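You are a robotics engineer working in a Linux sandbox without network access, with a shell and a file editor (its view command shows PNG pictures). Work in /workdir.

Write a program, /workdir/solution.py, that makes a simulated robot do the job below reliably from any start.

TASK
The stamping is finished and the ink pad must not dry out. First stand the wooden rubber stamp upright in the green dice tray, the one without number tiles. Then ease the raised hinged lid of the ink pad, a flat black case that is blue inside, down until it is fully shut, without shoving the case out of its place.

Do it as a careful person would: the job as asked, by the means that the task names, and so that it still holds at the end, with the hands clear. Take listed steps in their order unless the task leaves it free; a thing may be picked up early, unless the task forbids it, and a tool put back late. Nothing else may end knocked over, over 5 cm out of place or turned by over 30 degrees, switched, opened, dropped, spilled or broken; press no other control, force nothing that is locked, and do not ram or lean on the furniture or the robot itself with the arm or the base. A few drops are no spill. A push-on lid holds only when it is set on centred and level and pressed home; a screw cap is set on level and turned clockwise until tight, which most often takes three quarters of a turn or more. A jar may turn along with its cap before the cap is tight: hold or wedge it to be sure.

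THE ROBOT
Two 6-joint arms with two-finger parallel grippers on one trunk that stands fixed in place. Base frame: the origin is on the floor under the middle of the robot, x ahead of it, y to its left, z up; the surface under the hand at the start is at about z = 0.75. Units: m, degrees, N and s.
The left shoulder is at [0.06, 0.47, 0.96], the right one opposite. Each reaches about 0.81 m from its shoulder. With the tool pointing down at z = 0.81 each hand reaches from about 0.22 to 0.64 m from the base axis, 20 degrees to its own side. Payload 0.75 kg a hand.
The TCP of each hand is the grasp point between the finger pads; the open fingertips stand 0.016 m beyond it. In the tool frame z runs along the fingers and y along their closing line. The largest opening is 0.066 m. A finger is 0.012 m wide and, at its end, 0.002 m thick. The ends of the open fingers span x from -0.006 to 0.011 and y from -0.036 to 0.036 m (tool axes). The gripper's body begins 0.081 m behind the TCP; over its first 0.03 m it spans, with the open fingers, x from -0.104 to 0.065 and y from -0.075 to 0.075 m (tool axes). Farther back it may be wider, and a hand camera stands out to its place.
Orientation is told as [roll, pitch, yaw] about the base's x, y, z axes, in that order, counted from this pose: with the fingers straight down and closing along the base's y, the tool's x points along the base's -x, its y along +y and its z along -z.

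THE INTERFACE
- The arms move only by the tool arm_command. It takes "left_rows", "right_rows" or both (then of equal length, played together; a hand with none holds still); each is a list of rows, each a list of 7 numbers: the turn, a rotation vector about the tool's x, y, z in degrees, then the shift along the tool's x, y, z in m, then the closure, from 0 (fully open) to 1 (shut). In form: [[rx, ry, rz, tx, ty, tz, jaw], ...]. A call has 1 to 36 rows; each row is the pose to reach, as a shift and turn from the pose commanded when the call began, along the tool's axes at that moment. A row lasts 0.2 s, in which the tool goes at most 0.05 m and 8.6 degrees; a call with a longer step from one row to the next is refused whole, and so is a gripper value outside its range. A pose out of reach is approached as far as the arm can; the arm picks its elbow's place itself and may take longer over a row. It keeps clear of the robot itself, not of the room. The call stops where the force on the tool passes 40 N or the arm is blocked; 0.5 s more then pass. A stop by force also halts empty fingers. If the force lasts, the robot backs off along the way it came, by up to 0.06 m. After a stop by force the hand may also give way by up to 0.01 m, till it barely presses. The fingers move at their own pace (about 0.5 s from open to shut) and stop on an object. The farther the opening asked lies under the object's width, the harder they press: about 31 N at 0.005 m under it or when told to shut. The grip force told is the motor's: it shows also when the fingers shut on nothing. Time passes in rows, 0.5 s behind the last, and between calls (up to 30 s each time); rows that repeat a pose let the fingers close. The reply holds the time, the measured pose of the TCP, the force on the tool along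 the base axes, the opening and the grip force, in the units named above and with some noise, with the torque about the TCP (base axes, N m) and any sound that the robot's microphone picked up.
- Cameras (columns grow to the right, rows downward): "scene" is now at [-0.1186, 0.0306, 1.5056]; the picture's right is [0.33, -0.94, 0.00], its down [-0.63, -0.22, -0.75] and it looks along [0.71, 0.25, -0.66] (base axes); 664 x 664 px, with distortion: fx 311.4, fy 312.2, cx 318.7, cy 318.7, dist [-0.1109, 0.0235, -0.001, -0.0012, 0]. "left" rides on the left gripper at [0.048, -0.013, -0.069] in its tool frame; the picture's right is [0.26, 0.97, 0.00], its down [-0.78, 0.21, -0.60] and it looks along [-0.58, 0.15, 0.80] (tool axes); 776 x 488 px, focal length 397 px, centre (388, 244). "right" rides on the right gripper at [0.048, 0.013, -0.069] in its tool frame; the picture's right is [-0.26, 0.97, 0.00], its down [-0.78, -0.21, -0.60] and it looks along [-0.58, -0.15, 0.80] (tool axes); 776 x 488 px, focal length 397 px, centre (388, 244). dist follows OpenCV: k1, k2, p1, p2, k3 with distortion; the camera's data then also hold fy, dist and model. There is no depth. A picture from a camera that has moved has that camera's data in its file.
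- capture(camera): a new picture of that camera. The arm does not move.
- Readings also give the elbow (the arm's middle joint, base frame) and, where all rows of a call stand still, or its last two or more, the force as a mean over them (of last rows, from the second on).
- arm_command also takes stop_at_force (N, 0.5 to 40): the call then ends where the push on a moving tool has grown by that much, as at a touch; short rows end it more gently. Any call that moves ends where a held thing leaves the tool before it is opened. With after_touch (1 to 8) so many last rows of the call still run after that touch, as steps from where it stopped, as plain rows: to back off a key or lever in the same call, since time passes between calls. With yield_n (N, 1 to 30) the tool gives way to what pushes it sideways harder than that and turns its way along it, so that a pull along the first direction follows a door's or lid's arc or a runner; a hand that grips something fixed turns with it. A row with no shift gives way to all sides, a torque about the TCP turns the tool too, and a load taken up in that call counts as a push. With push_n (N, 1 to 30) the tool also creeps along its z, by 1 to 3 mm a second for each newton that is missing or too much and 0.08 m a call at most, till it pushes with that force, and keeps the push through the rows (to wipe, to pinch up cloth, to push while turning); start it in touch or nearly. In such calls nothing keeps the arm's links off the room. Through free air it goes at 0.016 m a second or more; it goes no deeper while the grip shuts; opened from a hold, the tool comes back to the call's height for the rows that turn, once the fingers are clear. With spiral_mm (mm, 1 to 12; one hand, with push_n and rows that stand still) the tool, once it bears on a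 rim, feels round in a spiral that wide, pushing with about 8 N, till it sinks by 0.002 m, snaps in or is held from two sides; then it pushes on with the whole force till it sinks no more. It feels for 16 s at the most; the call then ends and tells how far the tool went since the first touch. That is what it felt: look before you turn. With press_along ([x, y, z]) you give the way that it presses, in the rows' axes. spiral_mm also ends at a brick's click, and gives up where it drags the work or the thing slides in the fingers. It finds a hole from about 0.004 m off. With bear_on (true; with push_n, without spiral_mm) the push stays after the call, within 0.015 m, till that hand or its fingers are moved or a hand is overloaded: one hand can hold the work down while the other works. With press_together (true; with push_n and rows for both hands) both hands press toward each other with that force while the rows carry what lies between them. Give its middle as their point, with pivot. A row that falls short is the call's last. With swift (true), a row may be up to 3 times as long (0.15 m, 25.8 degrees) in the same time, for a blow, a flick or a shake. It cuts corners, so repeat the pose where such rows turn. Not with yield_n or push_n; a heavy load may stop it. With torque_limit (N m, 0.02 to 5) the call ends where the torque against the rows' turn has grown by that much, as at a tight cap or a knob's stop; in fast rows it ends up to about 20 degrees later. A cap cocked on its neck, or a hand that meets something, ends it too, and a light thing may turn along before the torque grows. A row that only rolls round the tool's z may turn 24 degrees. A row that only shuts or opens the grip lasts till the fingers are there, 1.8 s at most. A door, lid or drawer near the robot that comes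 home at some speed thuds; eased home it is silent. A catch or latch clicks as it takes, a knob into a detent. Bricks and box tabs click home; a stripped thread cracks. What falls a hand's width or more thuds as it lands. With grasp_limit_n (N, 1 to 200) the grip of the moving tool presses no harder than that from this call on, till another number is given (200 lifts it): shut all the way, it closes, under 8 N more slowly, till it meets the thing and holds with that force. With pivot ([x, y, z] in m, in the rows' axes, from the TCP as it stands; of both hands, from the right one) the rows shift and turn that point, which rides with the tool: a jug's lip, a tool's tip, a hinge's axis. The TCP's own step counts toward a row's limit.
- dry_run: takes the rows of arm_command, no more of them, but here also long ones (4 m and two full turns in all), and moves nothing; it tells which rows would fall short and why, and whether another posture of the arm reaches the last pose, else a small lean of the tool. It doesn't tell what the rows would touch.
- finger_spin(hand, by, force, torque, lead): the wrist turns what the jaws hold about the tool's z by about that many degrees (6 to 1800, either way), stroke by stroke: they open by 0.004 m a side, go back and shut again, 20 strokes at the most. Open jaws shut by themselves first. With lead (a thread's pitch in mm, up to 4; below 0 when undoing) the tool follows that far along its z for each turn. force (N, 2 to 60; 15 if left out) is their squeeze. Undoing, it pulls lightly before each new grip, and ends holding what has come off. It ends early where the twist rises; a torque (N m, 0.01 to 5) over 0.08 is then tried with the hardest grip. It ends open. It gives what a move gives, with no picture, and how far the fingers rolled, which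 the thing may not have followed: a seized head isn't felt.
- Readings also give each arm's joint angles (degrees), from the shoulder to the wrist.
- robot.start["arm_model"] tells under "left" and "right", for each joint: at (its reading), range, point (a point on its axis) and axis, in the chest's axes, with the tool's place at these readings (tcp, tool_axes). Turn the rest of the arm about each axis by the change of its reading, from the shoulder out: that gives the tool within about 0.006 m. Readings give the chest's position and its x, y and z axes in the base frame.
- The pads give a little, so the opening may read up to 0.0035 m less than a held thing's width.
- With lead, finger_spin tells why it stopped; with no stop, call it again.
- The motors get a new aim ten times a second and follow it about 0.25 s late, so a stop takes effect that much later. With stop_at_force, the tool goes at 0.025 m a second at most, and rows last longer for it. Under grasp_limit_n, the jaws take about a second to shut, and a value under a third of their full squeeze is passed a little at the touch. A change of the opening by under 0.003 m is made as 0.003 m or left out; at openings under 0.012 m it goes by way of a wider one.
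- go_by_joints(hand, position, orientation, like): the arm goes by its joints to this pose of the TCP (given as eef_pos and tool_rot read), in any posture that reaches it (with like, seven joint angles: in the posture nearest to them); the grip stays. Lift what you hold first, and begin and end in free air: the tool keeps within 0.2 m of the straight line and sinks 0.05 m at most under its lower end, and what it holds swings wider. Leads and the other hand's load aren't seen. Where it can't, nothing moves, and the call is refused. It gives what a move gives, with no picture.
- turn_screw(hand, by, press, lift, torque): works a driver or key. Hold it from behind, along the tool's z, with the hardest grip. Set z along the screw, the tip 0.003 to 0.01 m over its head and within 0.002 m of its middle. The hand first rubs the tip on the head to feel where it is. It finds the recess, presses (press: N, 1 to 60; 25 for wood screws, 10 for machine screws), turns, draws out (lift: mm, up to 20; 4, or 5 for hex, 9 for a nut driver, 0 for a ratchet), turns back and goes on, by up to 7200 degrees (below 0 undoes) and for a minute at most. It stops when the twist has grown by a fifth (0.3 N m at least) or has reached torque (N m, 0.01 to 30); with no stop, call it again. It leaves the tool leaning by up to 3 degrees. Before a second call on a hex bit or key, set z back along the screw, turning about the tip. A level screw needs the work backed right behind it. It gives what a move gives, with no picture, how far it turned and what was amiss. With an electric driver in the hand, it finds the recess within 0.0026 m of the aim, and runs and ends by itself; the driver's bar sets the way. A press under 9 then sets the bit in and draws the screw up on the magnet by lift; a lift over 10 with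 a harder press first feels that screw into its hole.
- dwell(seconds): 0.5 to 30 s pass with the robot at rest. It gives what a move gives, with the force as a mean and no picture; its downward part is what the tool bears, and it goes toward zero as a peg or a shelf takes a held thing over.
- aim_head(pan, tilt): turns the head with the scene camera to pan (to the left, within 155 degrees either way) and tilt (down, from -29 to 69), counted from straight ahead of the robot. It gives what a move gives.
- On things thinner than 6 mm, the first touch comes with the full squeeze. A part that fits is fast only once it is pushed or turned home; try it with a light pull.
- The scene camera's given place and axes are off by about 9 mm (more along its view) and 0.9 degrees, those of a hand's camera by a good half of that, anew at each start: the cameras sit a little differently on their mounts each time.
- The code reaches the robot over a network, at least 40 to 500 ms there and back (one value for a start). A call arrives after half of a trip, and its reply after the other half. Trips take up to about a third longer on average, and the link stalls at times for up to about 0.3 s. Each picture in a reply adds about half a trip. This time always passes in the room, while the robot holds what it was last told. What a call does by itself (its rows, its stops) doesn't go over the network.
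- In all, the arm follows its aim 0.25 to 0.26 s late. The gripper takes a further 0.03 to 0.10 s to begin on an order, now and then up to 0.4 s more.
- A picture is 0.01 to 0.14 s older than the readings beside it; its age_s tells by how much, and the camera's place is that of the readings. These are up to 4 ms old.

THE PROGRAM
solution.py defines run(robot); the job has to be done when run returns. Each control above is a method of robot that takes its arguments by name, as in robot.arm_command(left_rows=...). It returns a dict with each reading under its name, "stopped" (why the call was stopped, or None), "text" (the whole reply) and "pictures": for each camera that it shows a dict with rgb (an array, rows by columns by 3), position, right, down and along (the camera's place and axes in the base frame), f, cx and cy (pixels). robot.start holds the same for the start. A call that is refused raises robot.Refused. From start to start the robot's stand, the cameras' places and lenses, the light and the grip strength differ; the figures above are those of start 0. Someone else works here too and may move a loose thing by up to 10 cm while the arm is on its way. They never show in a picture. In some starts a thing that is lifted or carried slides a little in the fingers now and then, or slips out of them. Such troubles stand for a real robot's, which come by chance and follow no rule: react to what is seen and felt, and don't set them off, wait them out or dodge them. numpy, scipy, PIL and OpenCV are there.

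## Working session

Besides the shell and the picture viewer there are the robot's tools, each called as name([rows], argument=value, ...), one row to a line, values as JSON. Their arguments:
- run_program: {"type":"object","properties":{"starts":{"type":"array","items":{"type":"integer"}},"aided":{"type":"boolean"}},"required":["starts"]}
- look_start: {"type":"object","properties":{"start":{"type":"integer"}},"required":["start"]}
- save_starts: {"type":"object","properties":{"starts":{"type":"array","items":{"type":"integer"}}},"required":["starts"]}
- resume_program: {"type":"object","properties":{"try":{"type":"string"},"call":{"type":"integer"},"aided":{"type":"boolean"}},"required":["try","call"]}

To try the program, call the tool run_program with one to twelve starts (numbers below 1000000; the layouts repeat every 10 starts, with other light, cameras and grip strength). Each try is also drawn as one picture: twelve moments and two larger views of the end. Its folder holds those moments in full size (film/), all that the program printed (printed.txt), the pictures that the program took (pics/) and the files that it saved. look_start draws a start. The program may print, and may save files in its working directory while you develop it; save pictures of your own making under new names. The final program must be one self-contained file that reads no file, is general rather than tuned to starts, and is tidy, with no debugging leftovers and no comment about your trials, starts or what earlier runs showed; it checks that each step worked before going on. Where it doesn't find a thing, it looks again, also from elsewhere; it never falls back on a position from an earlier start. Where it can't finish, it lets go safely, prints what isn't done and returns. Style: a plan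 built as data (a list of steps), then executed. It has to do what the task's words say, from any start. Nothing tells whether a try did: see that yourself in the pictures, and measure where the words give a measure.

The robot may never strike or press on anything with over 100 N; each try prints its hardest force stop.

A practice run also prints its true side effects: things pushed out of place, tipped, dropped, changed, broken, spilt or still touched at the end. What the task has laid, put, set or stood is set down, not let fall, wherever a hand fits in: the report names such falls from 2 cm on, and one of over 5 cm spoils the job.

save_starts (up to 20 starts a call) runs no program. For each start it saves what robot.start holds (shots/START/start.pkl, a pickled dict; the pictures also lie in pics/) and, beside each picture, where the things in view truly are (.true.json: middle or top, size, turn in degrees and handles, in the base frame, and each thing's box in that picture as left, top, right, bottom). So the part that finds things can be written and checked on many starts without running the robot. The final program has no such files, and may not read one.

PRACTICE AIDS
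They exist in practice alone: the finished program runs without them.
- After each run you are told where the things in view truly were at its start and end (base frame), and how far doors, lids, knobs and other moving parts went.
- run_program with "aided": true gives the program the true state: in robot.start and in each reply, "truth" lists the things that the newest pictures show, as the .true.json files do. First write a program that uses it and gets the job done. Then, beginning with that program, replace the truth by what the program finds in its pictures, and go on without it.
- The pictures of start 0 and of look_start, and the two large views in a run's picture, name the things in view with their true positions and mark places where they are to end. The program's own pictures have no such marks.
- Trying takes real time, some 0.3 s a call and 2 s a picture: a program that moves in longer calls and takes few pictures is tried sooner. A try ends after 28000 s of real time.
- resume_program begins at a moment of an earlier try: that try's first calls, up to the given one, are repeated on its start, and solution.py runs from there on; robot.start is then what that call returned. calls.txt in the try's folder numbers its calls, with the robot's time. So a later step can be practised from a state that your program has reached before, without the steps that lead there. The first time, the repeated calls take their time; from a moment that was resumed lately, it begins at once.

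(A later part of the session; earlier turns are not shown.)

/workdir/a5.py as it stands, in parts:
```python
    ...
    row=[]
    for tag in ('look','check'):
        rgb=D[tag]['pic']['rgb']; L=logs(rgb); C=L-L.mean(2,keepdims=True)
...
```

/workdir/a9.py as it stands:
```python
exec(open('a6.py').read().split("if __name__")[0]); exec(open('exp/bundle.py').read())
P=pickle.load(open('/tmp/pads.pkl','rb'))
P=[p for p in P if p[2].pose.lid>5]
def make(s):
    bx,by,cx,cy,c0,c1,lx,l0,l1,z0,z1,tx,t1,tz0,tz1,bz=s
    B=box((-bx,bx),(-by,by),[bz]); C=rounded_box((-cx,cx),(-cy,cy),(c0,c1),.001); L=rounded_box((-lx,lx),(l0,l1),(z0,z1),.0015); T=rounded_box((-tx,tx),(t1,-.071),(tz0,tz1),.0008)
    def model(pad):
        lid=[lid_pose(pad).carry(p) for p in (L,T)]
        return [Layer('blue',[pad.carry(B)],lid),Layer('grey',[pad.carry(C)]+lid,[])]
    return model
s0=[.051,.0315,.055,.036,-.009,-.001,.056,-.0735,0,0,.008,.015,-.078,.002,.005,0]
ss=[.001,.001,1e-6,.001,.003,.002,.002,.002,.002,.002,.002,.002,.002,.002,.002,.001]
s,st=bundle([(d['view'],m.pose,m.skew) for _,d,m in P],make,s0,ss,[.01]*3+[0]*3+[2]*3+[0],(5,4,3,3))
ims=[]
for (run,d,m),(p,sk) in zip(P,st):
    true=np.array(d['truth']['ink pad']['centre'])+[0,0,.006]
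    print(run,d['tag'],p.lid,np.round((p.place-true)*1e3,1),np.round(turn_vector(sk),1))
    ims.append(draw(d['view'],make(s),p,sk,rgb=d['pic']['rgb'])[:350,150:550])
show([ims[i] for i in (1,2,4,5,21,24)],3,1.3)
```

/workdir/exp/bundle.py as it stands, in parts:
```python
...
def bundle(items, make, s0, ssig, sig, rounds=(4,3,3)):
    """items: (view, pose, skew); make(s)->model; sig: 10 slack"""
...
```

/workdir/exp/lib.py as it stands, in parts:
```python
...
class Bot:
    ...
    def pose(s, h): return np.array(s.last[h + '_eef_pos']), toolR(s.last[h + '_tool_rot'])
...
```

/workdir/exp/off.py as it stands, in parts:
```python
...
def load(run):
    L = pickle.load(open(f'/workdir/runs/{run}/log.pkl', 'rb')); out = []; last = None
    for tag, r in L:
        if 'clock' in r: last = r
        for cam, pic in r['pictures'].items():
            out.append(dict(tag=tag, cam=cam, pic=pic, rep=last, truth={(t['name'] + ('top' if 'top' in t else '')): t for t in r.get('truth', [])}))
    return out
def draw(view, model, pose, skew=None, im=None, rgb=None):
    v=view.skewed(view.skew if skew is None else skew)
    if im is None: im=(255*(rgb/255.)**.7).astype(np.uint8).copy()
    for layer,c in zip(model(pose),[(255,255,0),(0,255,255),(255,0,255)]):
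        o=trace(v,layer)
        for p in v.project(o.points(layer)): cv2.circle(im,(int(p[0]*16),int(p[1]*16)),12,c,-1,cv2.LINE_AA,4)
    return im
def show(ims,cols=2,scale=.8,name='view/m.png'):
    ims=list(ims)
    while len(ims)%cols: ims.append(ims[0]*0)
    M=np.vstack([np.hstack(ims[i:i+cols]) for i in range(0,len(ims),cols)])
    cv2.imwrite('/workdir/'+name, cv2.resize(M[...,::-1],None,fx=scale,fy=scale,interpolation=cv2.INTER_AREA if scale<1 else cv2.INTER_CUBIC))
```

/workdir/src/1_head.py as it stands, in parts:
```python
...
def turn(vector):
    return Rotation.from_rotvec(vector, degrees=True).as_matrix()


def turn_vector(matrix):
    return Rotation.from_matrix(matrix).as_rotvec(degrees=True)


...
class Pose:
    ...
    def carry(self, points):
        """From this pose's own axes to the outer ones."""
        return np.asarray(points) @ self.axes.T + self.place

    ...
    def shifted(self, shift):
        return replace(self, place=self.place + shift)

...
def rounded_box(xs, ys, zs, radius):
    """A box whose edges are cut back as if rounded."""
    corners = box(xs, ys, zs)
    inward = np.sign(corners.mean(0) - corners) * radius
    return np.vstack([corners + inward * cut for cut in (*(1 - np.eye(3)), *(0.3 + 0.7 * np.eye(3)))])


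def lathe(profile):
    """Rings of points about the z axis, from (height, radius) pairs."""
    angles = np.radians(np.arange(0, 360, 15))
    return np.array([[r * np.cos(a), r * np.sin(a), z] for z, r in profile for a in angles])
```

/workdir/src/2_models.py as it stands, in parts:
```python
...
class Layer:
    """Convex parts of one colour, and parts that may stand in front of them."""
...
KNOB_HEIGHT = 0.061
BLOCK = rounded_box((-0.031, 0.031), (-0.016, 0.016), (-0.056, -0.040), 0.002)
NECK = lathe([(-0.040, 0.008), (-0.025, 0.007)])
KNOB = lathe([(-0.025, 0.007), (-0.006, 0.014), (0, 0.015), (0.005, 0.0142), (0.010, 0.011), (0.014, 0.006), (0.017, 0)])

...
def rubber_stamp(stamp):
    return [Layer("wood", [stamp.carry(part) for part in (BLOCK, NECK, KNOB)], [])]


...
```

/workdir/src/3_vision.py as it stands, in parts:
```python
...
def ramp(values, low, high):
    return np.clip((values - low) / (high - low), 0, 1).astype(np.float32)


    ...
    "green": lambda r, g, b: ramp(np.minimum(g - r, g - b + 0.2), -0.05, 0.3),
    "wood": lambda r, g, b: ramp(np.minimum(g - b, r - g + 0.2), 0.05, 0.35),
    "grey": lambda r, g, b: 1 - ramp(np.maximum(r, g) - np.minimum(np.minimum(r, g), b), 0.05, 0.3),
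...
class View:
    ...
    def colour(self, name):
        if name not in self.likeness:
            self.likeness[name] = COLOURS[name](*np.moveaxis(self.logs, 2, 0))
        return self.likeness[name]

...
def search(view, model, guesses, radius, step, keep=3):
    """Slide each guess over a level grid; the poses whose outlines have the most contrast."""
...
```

View /workdir/view/m.png

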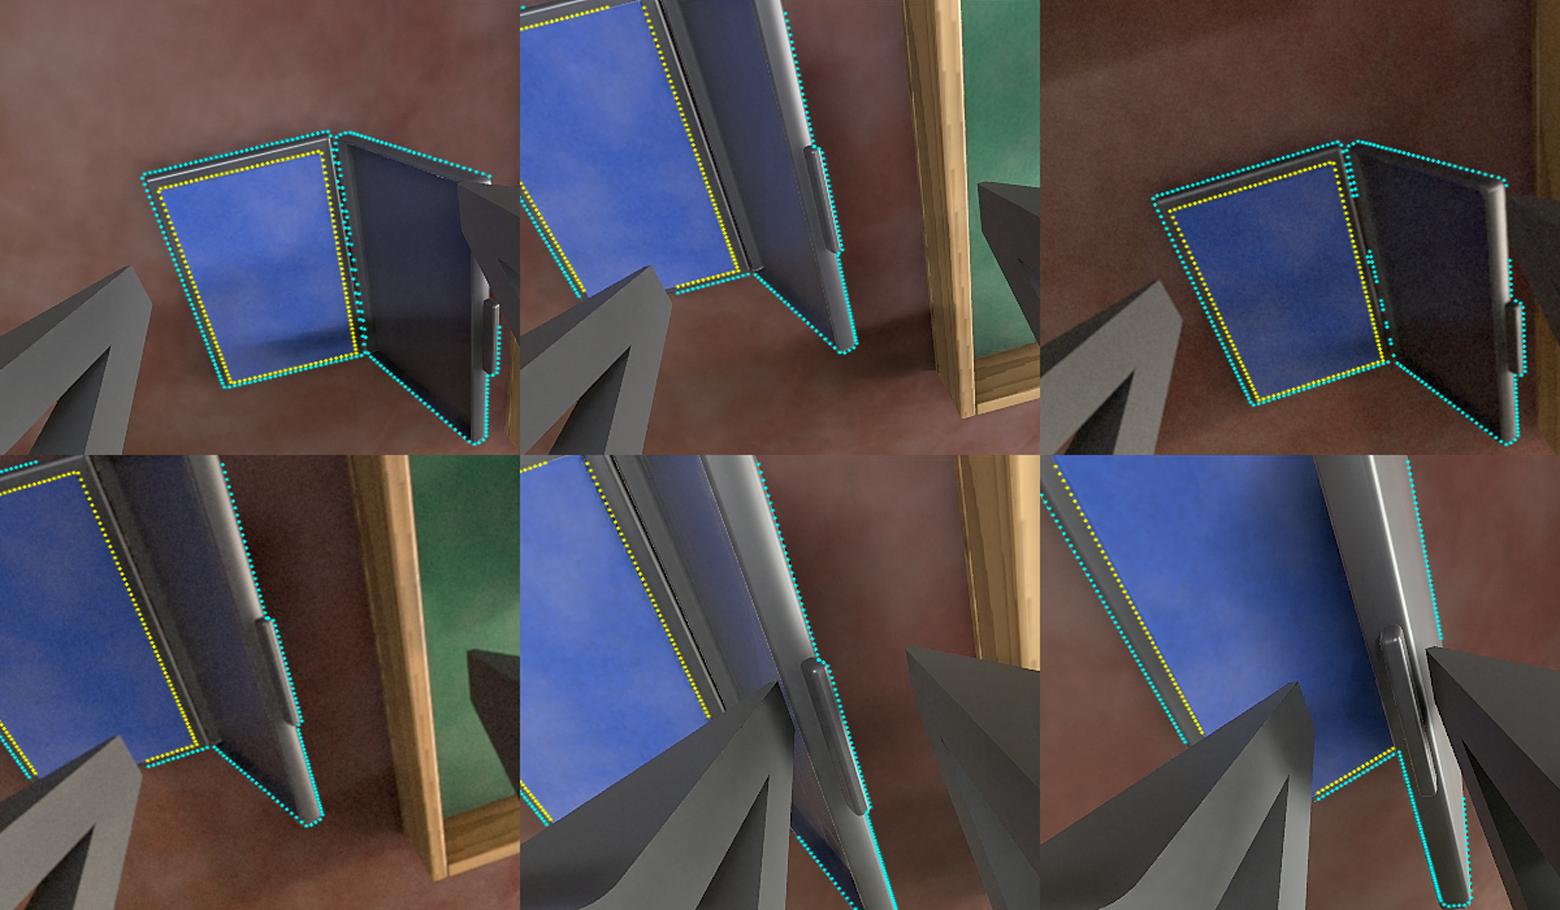

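```bash
cd /workdir && sed -i 's/^s0=.*/s0=[.051,.0315,.055,.036,-.009,-.003,.055,-.0725,0,0,.008,.015,-.078,.002,.006,0]/; s/^ss=.*/ss=[.001,.001,.001,.001,.003,.002,1e-6,.002,.002,.002,.002,.002,.002,.002,.002,1e-6]/' a9.py && python3 a9.py | cut -c1-150
cat > a10.py <<'E'
exec(open('a6.py').read().split("if __name__")[0]); exec(open('exp/bundle.py').read())
A=pickle.load(open('/tmp/A.pkl','rb')); P=pickle.load(open('/tmp/pads.pkl','rb'))
items=[]; ds=[]
for run,D in A.items():
    if run.startswith('004'): continue
    skew=[m.skew for r,d,m in P if r==run][0]
    for d in D:
        if d['tag'] not in ('look','pre0.09','pre0.04','at','back','check','carry'): continue
        T=d['truth']['rubber stamp']; true=Pose(np.array(T['handles'][0]),turn(T['yaw']*Z)); v=d['view']; v.skew=skew; v.__dict__.pop('hidden',None)
        gs=search(v,rubber_stamp,[true.shifted(dz*Z) for dz in (-.008,0,.008)],.02,.002,1)
        m=fit(v,rubber_stamp,gs[0],.01,(2,2,3))
        print(run,d['tag'],np.round((m.pose.place-true.place)*1e3,1),np.round(turn_vector(m.pose.axes@true.axes.T),1),round(m.support,2),m.count)
        items.append((v,m.pose,skew)); ds.append(d)
ZS=[-.025,-.018,-.011,-.005,0,.005,.010,.014]
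def make(s):
    bx,by,b0,b1,rr,n0,n1,top=s[:8]
    B=rounded_box((-bx,bx),(-by,by),(b0,b1),rr); N=lathe([(b1,n0),(-.030,n1)]); N2=lathe([(-.030,n1),(ZS[0],s[8])]); K=lathe(list(zip(ZS,s[8:]))+[(top,0)])
    return lambda p:[Layer('wood',[p.carry(q) for q in (B,N,N2,K)],[])]
s0=[.031,.016,-.056,-.040,.002,.008,.007,.017,.007,.010,.013,.0145,.015,.0142,.011,.006]
ss=[1e-6,.001,.004,.004,.001,.002,.002,1e-6]+[.002]*8
s,st=bundle(items,make,s0,ss,[.01]*3+[2]*3+[0]*4,(8,5,4,3,3))
ims=[draw(it[0],make(s),p,sk,rgb=d['pic']['rgb'])[:330,200:550] for it,d,(p,sk) in zip(items,ds,st)]
show(ims[:7]+ims[16:17],4,1.1)
for d,(p,sk) in zip(ds,st): print(d['tag'],np.round((p.place-d['truth']['rubber stamp']['handles'][0])*1e3,1),end='; ')
E
python3 a10.py
```

```text
5 [ 51.05  31.77  56.03  36.53  -6.48  -2.65  55.   -74.85  -1.6    0.02   7.49  14.69 -80.2    3.36   6.19  -0.  ] in1 0.961
4 [ 50.97  31.68  55.95  36.44  -6.39  -2.69  55.   -74.84  -1.52  -0.02   7.18  15.01 -80.02   3.5    6.13  -0.  ] in1 0.952
3 [ 50.96  31.68  55.95  36.43  -6.37  -2.69  55.   -74.87  -1.62  -0.04   7.15  15.04 -80.03   3.33   6.11  -0.  ] in1 0.957
3 [ 50.96  31.68  55.95  36.43  -6.37  -2.69  55.   -74.87  -1.61  -0.04   7.14  15.02 -80.04   3.32   6.1   -0.  ] in1 0.957
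006_start0 look 111.3 [ 0.5 -3.2 -4.5] [-1.8 -1.6  3.5]
006_start0 lidlook 111.4 [ 1.7 -2.6 -3. ] [-0.7 -1.5  3.8]
006_start0 lidabove 111.4 [ 2.7 -3.  -2.6] [-0.7 -2.   3.4]
006_start1 look 111.3 [ 7.1 -9.5 -5. ] [ 2.3 -1.8  1.9]
006_start1 lidlook 111.4 [ 4.9 -8.5 -7.7] [ 2.9 -1.4  1.7]
006_start1 lidabove 111.4 [ 4.2 -8.5 -8.3] [ 2.9 -1.6  1.7]
006_start2 look 111.3 [-1.1 -2.1 -5.6] [-1.3 -1.6  2.4]
006_start2 lidlook 111.4 [ 0.9 -4.1 -3.6] [-0.6 -1.6  2.9]
006_start2 lidabove 111.4 [ 1.5 -4.7 -4. ] [-0.5 -2.   2.6]
006_start4 look 111.3 [-0.8 -1.7 -1.8] [-2.  -2.8  4.5]
006_start4 lidlook 111.4 [-1.3 -1.6 -1.7] [-1.5 -2.9  5.2]
006_start4 lidabove 111.4 [-1.8 -2.5 -1.4] [-1.8 -3.2  4.5]
006_start5 look 111.3 [ 7.8 -8.8 -4.6] [ 3.4  0.1 -2. ]
006_start5 lidlook 111.3 [ 4.8 -7.1 -6.3] [ 3.5  0.2 -2.6]
006_start5 lidabove 111.3 [ 4.  -7.  -7.2] [ 3.7 -0.  -2.4]
006_start6 look 111.3 [ 7.2 -4.4 -3. ] [3.  0.9 0.7]
006_start6 lidlook 111.3 [ 1.9 -3.  -5.8] [ 2.7  1.1 -0.2]
006_start6 lidabove 111.3 [ 1.6 -2.4 -6.7] [3.  1.1 0.1]
004_start3 cap right 111.3 [ 2.  -2.8 -7. ] [ 1.7  0.1 -0.8]
004_start3 cap right 111.3 [ 3.1 -3.4 -7.5] [ 2.  -0.1 -0.4]
004_start3 cap right 111.3 [ 2.2 -4.5 -6.2] [ 2.   0.1 -0.6]
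004_start3 cap right 111.3 [ 2.2 -4.5 -6.2] [ 2.   0.1 -0.6]
004_start3 cap right 98.5 [ 1.5 -3.1 -6.8] [ 2.2 -0.1 -0.8]
004_start3 cap right 67.3 [-0.5 -0.2 -6.3] [ 2.3 -0.2 -1.3]
004_start3 cap right 53.3 [-3.   0.3 -3.6] [ 1.6 -0.4 -1.4]
004_start3 cap right 32.3 [-6.8  1.1 -1.5] [ 2.5  0.8 -1.5]
004_start3 cap right 20.1 [-1.1 -0.7 -4.2] [-0.5 -0.4 -1.4]
004_start3 cap right 10.5 [-17.9   1.2  10.6] [ 9.3 -0.5 -1.8]
006_start0 look [ 0.4 -0.8  0.9] [ 0.9 -0.9  0. ] 0.72 52
006_start0 pre0.09 [ 3.4 -8.4 -1.8] [-4.2  3.9  2.1] 0.45 54
006_start0 pre0.04 [ 3.  -9.  -0.8] [-3.9  3.9  1.9] 0.45 65
006_start0 at [ 8.5 -3.2 -6.4] [-3.7  3.   4. ] 0.34 66
006_start0 carry [ 6.8 -0.3 -7.2] [ 0.4 -1.9 -2.1] 0.56 86
006_start0 back [ 0.6 -9.1  4.9] [-1.4  4.2 -0.3] 0.79 58
006_start0 check [ 2.7 -0.3 -3.5] [1.9 2.5 1.4] 0.56 42
006_start1 look [  4.3 -11.1   5.2] [ 1.9 -2.1 -0.4] 0.6 46
006_start1 pre0.09 [ -0.8 -13.9  -5.4] [-2.   3.1  1.6] 0.6 62
006_start1 pre0.04 [  1.7 -11.6  -8. ] [-2.4  3.1  1.7] 0.49 68
006_start1 at [  2.  -13.3  -8.9] [0.1 2.  1.2] 0.5 92
006_start1 carry [ 5.4 -4.8 -9.1] [ 5.  -0.5 -1.4] 0.39 62
006_start1 back [  5.6  -9.8 -11.2] [1.1 2.3 0.5] 0.6 53
006_start1 check [ 10.1  -9.1 -11.3] [-0.4 -0.4  0.5] 0.81 62
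006_start2 look [-2.7 -2.1  3.2] [ 2.4 -0.8  0.1] 0.68 51
006_start2 pre0.09 [  1.  -12.6  -0.1] [-2.8  3.2  1.4] 0.5 58
006_start2 pre0.04 [11.  -6.8 -4. ] [ 4.  -0.6 -1.2] 0.5 75
006_start2 at [ 7.3 -7.3 -4.9] [-3.3  2.8  3.3] 0.36 75
006_start2 carry [ 5.2 -5.9 -5.1] [ 4.  -0.7  2.2] 0.57 91
006_start2 back [  2.1 -10.   -0.9] [-0.8  1.5 -0.1] 0.5 34
006_start2 check [ 3.1 -0.7 -9.8] [4.8 2.1 0.9] 0.64 49
006_start4 look [-1.6 -0.5  4.7] [ 0.8 -1.3 -0.3] 0.64 47
006_start4 pre0.09 [ 2.9 -8.3 -0.2] [-3.3  3.9  1.7] 0.47 54
006_start4 pre0.04 [ 8.9  0.7 -8.2] [-4.3  2.6  2.4] 0.45 62
006_start4 at [ 7.9 -1.7 -6.1] [-3.7  2.9  2.8] 0.44 83
006_start4 carry [ 2.7 -1.6 -3.7] [ 4.6 -1.9  4. ] 0.44 63
006_start4 back [-3.3 -8.9  8.6] [-1.   4.3 -0.1] 0.77 49
006_start4 check [ 0.2  0.6 -7.9] [6.4 1.  0.7] 0.61 44
006_start5 look [ 6.8 -8.6  4.9] [ 2.  -1.8 -0.3] 0.67 50
006_start5 pre0.09 [-1.7 -8.  -4.3] [-3.5  2.4 -0.7] 0.56 55
006_start5 pre0.04 [-0.7 -5.8 -6. ] [-3.4  2.5  1.2] 0.47 58
006_start5 at [ 0.2 -6.6 -7.3] [-1.5  2.9  2.8] 0.49 91
006_start5 carry [ -2.3 -11.4   0.5] [-1.6  0.4  1.1] 0.31 48
006_start5 back [ 4.2 13.2 10.8] [ 1.4 -2.1 -4.4] 0.24 21
006_start5 check [10.6 -5.2 -7.9] [ 6.  -0.3  0.6] 0.64 47
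006_start6 look [ 5.5 -3.2  4.4] [ 1.8 -1.2  0. ] 0.63 45
006_start6 pre0.09 [-9.   1.9 -1.2] [-1.   4.5  4.4] 0.46 51
006_start6 pre0.04 [-8.1  2.2 -2.1] [-1.2  4.4  4.6] 0.44 61
006_start6 at [ 6.6 10.5 -6.6] [ 3.4 -6.1 -1.1] 0.36 66
006_start6 carry [  8.   18.5 -11.9] [-4.3  1.9  1.7] 0.42 68
006_start6 back [-7.5 -1.6  3. ] [3.2 3.7 2.4] 0.62 58
006_start6 check [11.1  2.5 -6.7] [ 1.8  1.1 -2. ] 0.59 44
8 [ 31.    14.58 -56.17 -41.27   1.78   7.37   7.55  17.     7.1    9.11  11.89  14.9   16.08  14.98  10.95   6.13] in1 0.595
5 [ 31.    14.02 -56.84 -41.76   1.75   8.52   7.49  17.     6.51  10.    13.    14.88  16.27  15.85  10.18   5.92] in1 0.623
4 [ 31.    13.91 -55.9  -41.53   1.99   8.4    7.43  17.     7.06   9.24  12.21  15.08  16.24  15.89  11.     5.69] in1 0.656
3 [ 31.    13.8  -56.25 -42.34   1.6    8.41   7.38  17.     6.77  10.    13.    15.14  16.39  15.97  10.16   5.09] in1 0.697
3 [ 31.    13.78 -55.44 -42.15   1.69   8.18   7.39  17.     6.99   9.44  12.4   15.26  16.27  15.98  10.     5.1 ] in1 0.696
look [ 4.6  3.3 -9.1]; pre0.09 [ 6.4 -3.7 -3.2]; pre0.04 [ 6.9 -4.2 -3. ]; at [ 7.2 -4.8 -3.6]; carry [ 5.2 -2.1 -5.3]; back [ 3.1 -4.7  1.3]; check [ 3.5  0.5 -7.7]; look [  5.1 -10.3   1.7]; pre0.09 [ 3.3 -7.6 -8.4]; pre0.04 [ 4.6 -7.3 -9.4]; at [  3.7 -11.3  -9. ]; carry [ 3.9 -7.9 -8.2]; back [  6.   -7.8 -12. ]; check [ 8.7 -9.7 -9.2]; look [ 1.6  1.7 -6.3]; pre0.09 [ 6.4 -6.6 -4.2]; pre0.04 [10.  -6.2 -4.3]; at [ 5.9 -8.3 -2.8]; carry [ 4.1 -6.5 -4.5]; back [ 5.8 -5.2 -5.5]; check [ 2.5 -0.5 -9.2]; look [ 1.7  3.5 -4.2]; pre0.09 [ 7.2 -2.2 -4.3]; pre0.04 [ 7.8 -2.4 -4.8]; at [ 6.7 -3.9 -3.3]; carry [ 1.6 -2.7 -2.5]; back [ 0.8 -2.  -1.3]; check [-1.1 -0.3 -5.9]; look [10.7 -4.3 -5. ]; pre0.09 [ 3.4 -0.9 -8.9]; pre0.04 [ 2.7 -1.2 -8.7]; at [-1.3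 -7.4 -6.3]; carry [ -4.2 -14.1   2.3]; back [ 0.6 11.5 13.1]; check [ 9.9 -6.5 -6.5]; look [ 8.8 -1.1 -2.2]; pre0.09 [-4.9  7.3 -3.8]; pre0.04 [-4.   6.9 -4.7]; at [ 6.6 10.5 -6.4]; carry [-1.7  0.  -4.5]; back [-3.2  4.7 -3.7]; check [ 8.6  0.8 -3.5]; 
```

View /workdir/view/m.png

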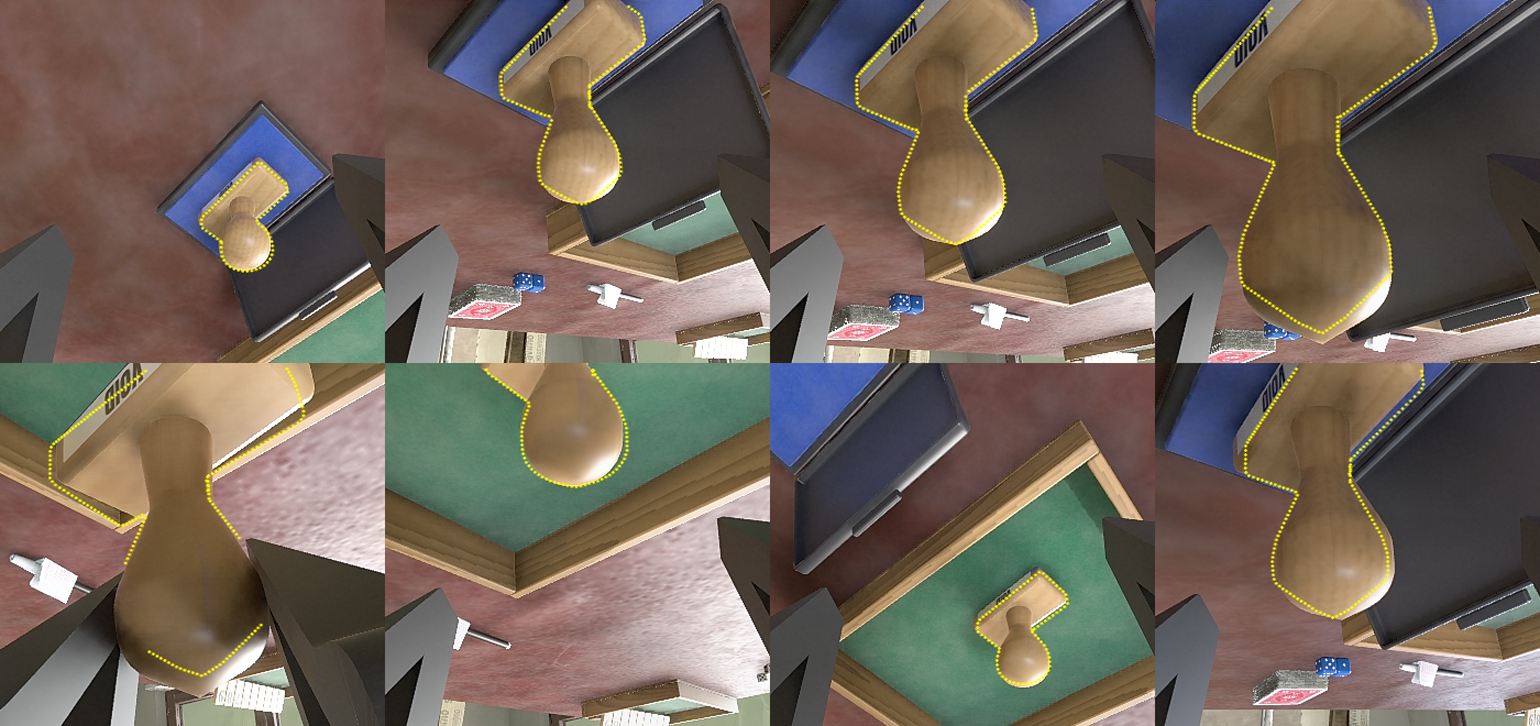

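```bash
cd /workdir && python3 - <<'E'
s=open('src/3_vision.py').read()
s=s.replace('''    "wood": lambda r, g, b: ramp(np.minimum(g - b, r - g + 0.2), 0.05, 0.35),''','''    "wood": lambda r, g, b: ramp(np.minimum(g - b, r - g + 0.2), 0.0, 0.35),
    "varnish": lambda r, g, b: ramp(np.minimum(g - b, r - g + 0.2) + 0.5 * np.maximum(np.minimum(r, g) - 4.4, 0), 0.0, 0.35),''')
open('src/3_vision.py','w').write(s)
s=open('src/2_models.py').read()
s=s.replace('Layer("wood"','Layer("varnish"')
s=s.replace("BLOCK = rounded_box((-0.031, 0.031), (-0.016, 0.016), (-0.056, -0.040), 0.002)","BLOCK = rounded_box((-0.031, 0.031), (-0.015, 0.015), (-0.056, -0.042), 0.002)")
s=s.replace("NECK = lathe([(-0.040, 0.008), (-0.025, 0.007)])","NECK = lathe([(-0.042, 0.0082), (-0.025, 0.007)])")
s=s.replace("KNOB = lathe([(-0.025, 0.007), (-0.006, 0.014), (0, 0.015), (0.005, 0.0142), (0.010, 0.011), (0.014, 0.006), (0.017, 0)])","KNOB = lathe([(-0.025, 0.007), (-0.005, 0.015), (0, 0.016), (0.005, 0.0155), (0.010, 0.0125), (0.014, 0.007), (0.017, 0)])")
open('src/2_models.py','w').write(s)
E
python3 a6.py >/dev/null; python3 a8.py > /dev/null
python3 - <<'E'
s=open('/workdir/a10.py').read()
s=s.replace("        print(run,d['tag'],np.round((m.pose","        0 and print(run,d['tag'],np.round((m.pose").replace("Layer('wood'","Layer('varnish'")
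s=s.replace("s0=[.031,.016,-.056,-.040,.002,.008,.007,.017,.007,.010,.013,.0145,.015,.0142,.011,.006]","s0=[.031,.016,-.056,-.042,.002,.0082,.0074,.017,.007,.0100,.013,.0152,.016,.0155,.0125,.007]")
s=s.replace("ims=[draw(it[0]","ims=[draw(it[0]").replace("show(ims[:7]+ims[16:17],4,1.1)","show(ims[:4]+[(np.dstack([it[0].colour('varnish')]*3)*255).astype(np.uint8)[:330,200:550] for it in items[:4]]+[ims[i] for i in (4,10,17,38)],4,1.1)")
s=s.replace("        items.append((v,m.pose,skew)); ds.append(d)","        items.append((v,m.pose,skew)); ds.append(d); print(round(m.support,2),end=' ')")
open('/workdir/a10.py','w').write(s)
E
python3 a10.py
```

```text
0.8 0.66 0.49 0.69 0.38 1.0 0.98 0.65 0.72 0.62 0.68 0.35 0.9 0.85 0.8 0.62 0.69 0.47 0.5 0.99 0.93 0.71 0.49 0.59 0.69 0.41 0.97 0.9 0.74 0.75 0.71 0.66 0.59 1.0 0.79 0.77 0.71 0.67 0.6 0.64 0.99 0.97 8 [ 31.    14.67 -56.85 -42.45   3.03   8.02   7.28  17.     6.85  10.13  12.96  15.75  16.3   15.72  13.04   6.57] in1 0.715
5 [ 31.    14.31 -56.62 -43.05   2.47   8.08   7.26  17.     7.04  10.15  13.    15.87  16.34  15.75  13.     6.23] in1 0.754
4 [ 31.    14.18 -56.48 -43.41   2.16   7.92   7.32  17.     7.14  10.22  13.    15.97  16.37  15.79  12.99   6.18] in1 0.765
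3 [ 31.    14.15 -56.64 -43.58   2.08   8.11   7.31  17.     7.18  10.    13.    16.    16.37  15.8   12.95   6.09] in1 0.775
3 [ 31.    14.11 -56.56 -43.65   2.04   8.14   7.29  17.     7.2   10.    13.    16.02  16.37  15.8   12.92   6.05] in1 0.774
look [  4.9   2.9 -10.2]; pre0.09 [ 6.4 -3.7 -3.1]; pre0.04 [ 8.1 -3.1 -2.8]; at [ 7.  -4.9 -1.3]; carry [ 5.  -3.4 -0.8]; back [ 5.2 -2.2 -3.5]; check [ 1.5 -2.4 -2.7]; look [ 12.2  -2.8 -12.1]; pre0.09 [ 5.5 -4.9 -9.7]; pre0.04 [ 5.5 -6.3 -9. ]; at [ 6.9 -6.6 -9. ]; carry [ 9.  -6.5 -6.7]; back [  6.5  -6.9 -11.2]; check [  8.1 -10.3  -5.1]; look [ 1.8  1.6 -7.3]; pre0.09 [ 6.7 -6.3 -2.4]; pre0.04 [ 6.2 -7.3 -1.6]; at [ 9.6 -5.7 -5.1]; carry [ 3.6 -7.  -1.7]; back [ 6.1 -4.8 -4.2]; check [-0.2 -4.1 -2.1]; look [  4.5   6.1 -11.6]; pre0.09 [ 7.1 -2.  -2.2]; pre0.04 [ 6.3 -3.4 -1. ]; at [ 5.7 -4.5 -0. ]; carry [13.9  9.3 -7.2]; back [ 1.6 -0.9 -1.4]; check [-2.4 -2.2 -0. ]; look [ 12.9  -2.1 -10.3]; pre0.09 [ 3.2 -1.  -7.1]; pre0.04 [ 2.8 -1.  -7.1]; at [ 2.2 -1.4 -6.9]; carry [ 4.1 -4.2 -6.7]; back [ 4.6 -2.  -9. ]; check [ 9.8 -6.  -3. ]; look [11.   0.4 -7. ]; pre0.09 [-4.3  7.8 -2.8]; pre0.04 [-3.7  7.3 -3.2]; at [-3.   6.2 -3.3]; carry [-1.1  1.3 -3.9]; back [-2.2  6.2 -4.1]; check [ 6.3 -2.   2.2]; 
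```

View /workdir/view/m.png

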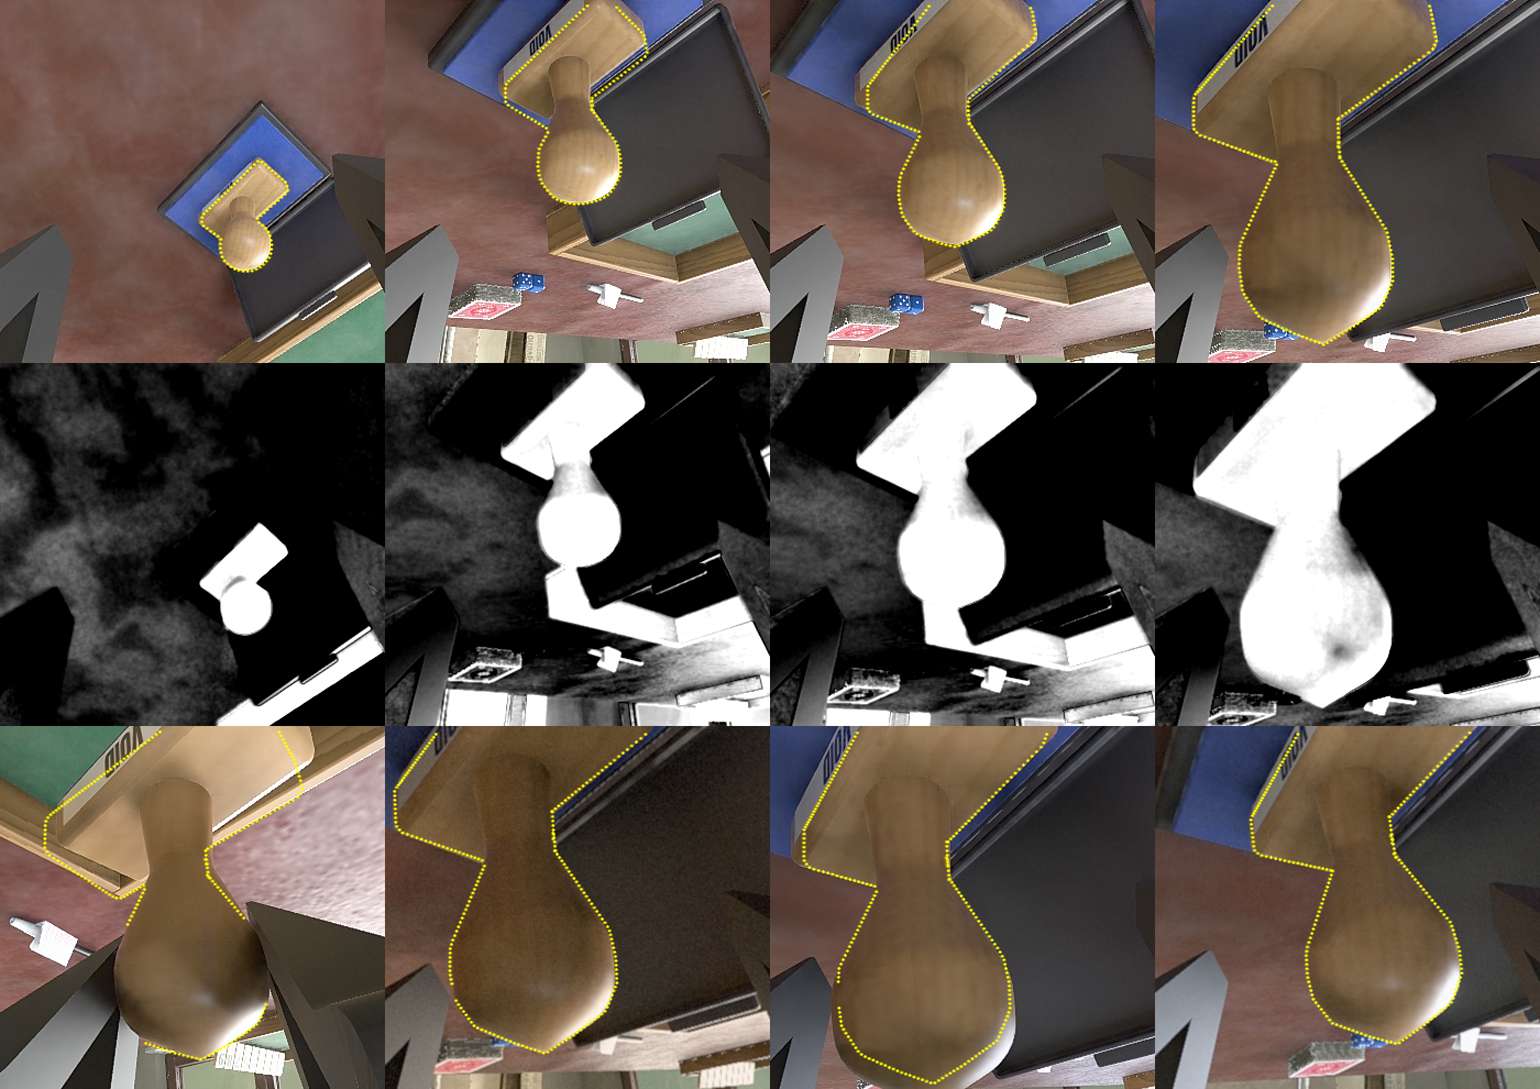

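```bash
cd /workdir && sed -i 's/^s0=.*/s0=[.051,.0315,.056,.0365,-.008,-.004,.055,-.0725,0,0,.007,.015,-.0775,.003,.006,-.002]/; s/^ss=.*/ss=[.001,.001,.001,.001,.003,.002,1e-6,.002,.002,.002,.002,.002,.002,.002,.002,.002]/' a9.py && python3 a9.py | cut -c1-150 | (head -4; tail -11)
python3 - <<'E'
s=open('/workdir/a10.py').read()
s=s.replace("for q in (B,N,N2,K)],[])]","for q in (B,N,N2,K)],[p.carry(q) for q in LABELS])]")
s=s.replace("ZS=[","LABELS=[box((-.029,.029),(y*.015,y*.017),(-.059,-.049)) for y in (-1,1)]\nZS=[")
s=s.replace("s0=[.031,.016,-.056,-.042,.002,.0082,.0074,.017,.007,.0100,.013,.0152,.016,.0155,.0125,.007]","s0=[.031,.016,-.056,-.043,.002,.0082,.0074,.017,.0072,.0100,.013,.016,.0163,.0158,.0129,.0065]").replace("ss=[1e-6,.001,","ss=[1e-6,.0005,")
s=s.replace("'check','carry')","'check')").replace("(4,10,17,38)","(4,9,15,33)")
open('/workdir/a10.py','w').write(s)
s=open('/workdir/src/2_models.py').read()
s=s.replace("(-0.015, 0.015), (-0.056, -0.042), 0.002)","(-0.016, 0.016), (-0.056, -0.043), 0.002)\nLABELS = [box((-0.029, 0.029), (side * 0.015, side * 0.017), (-0.059, -0.049)) for side in (-1, 1)]")
s=s.replace("for part in (BLOCK, NECK, KNOB)], [])]","for part in (BLOCK, NECK, KNOB)], [stamp.carry(part) for part in LABELS])]")
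s=s.replace("(-0.005, 0.015), (0, 0.016), (0.005, 0.0155), (0.010, 0.0125), (0.014, 0.007)","(-0.005, 0.016), (0, 0.0163), (0.005, 0.0158), (0.010, 0.0129)")
open('/workdir/src/2_models.py','w').write(s)
E
python3 a6.py >/dev/null; python3 a10.py
```

```text
5 [ 51.    31.74  56.05  36.71  -9.14  -5.82  55.   -72.5    0.91   0.84   7.95  14.71 -77.67   4.11   6.87  -2.92] in1 0.959
4 [ 51.    31.68  56.04  36.61  -9.28  -6.05  55.   -72.17   1.03   0.91   8.05  15.08 -77.33   4.3    7.    -3.11] in1 0.958
3 [ 50.98  31.67  56.02  36.59  -9.42  -6.18  55.   -72.08   1.09   0.94   8.02  15.04 -77.21   4.27   6.99  -3.25] in1 0.959
3 [ 50.98  31.66  56.02  36.57  -9.53  -6.36  55.   -71.91   1.24   0.98   8.05  15.06 -77.02   4.29   7.02  -3.44] in1 0.959
1.0 0.82 0.82 0.82 0.97 0.94 0.84 0.78 0.79 0.85 0.93 0.91 1.0 0.83 0.85 0.68 1.0 0.98 0.93 0.8 0.78 0.8 1.0 0.95 0.93 0.86 0.83 0.8 1.0 1.0 1.0 0.86 0.85 0.78 0.91 0.94 8 [ 31.    14.7  -57.22 -43.71   2.58   7.6    7.43  17.     7.04  10.    13.    15.91  16.24  15.77  13.02   6.19] in1 0.815
5 [ 31.    14.4  -55.72 -43.79   2.29   7.69   7.34  17.     6.96  10.    13.    15.8   16.18  15.65  12.89   6.  ] in1 0.847
4 [ 31.    14.36 -54.36 -43.7    2.22   7.55   7.3   17.     6.88  10.    13.    15.7   16.12  15.59  12.84   5.96] in1 0.847
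3 [ 31.    14.42 -54.59 -43.76   2.23   7.59   7.26  17.     6.86   9.97  13.    15.7   16.12  15.59  12.83   5.96] in1 0.863
3 [ 31.    14.38 -54.47 -43.67   2.23   7.6    7.27  17.     6.84   9.95  13.    15.69  16.11  15.58  12.83   5.97] in1 0.861
look [ 2.7  0.5 -5.8]; pre0.09 [ 5.8 -4.2 -2.4]; pre0.04 [ 6.2 -4.9 -1.6]; at [ 6.  -5.8 -1. ]; back [ 4.3 -3.5 -2.1]; check [ 0.4 -4.1 -0.9]; look [10.2 -5.3 -7.8]; pre0.09 [ 4.2 -6.2 -8.7]; pre0.04 [ 4.4 -7.4 -8.4]; at [ 6.  -7.3 -8.7]; back [  5.7  -8.3 -10.1]; check [  6.5 -13.1  -2.2]; look [-0.3 -0.3 -3.6]; pre0.09 [ 4.4 -8.  -0.9]; pre0.04 [ 5.  -8.2 -1. ]; at [ 4.8 -8.9 -0.3]; back [ 5.1 -5.9 -2.9]; check [-1.4 -5.8 -0.1]; look [ 2.5  3.6 -7. ]; pre0.09 [ 4.  -5.1  0.2]; pre0.04 [ 4.8 -5.  -0. ]; at [ 4.6 -5.5  0.3]; back [ 0.7 -2.3  0.1]; check [-3.5 -3.9  1.9]; look [11.  -4.4 -6.2]; pre0.09 [ 2.1 -2.4 -6.1]; pre0.04 [ 1.7 -2.1 -6.4]; at [ 1.4 -2.2 -6.6]; back [ 3.8 -3.4 -7.5]; check [ 7.9 -9.4  0.8]; look [ 8.5 -1.8 -2.8]; pre0.09 [-5.8  6.4 -1.7]; pre0.04 [-5.   6.1 -2.5]; at [-4.   5.3 -3. ]; back [-3.1  4.9 -3.2]; check [ 4.4 -4.5  4.6]; 
```

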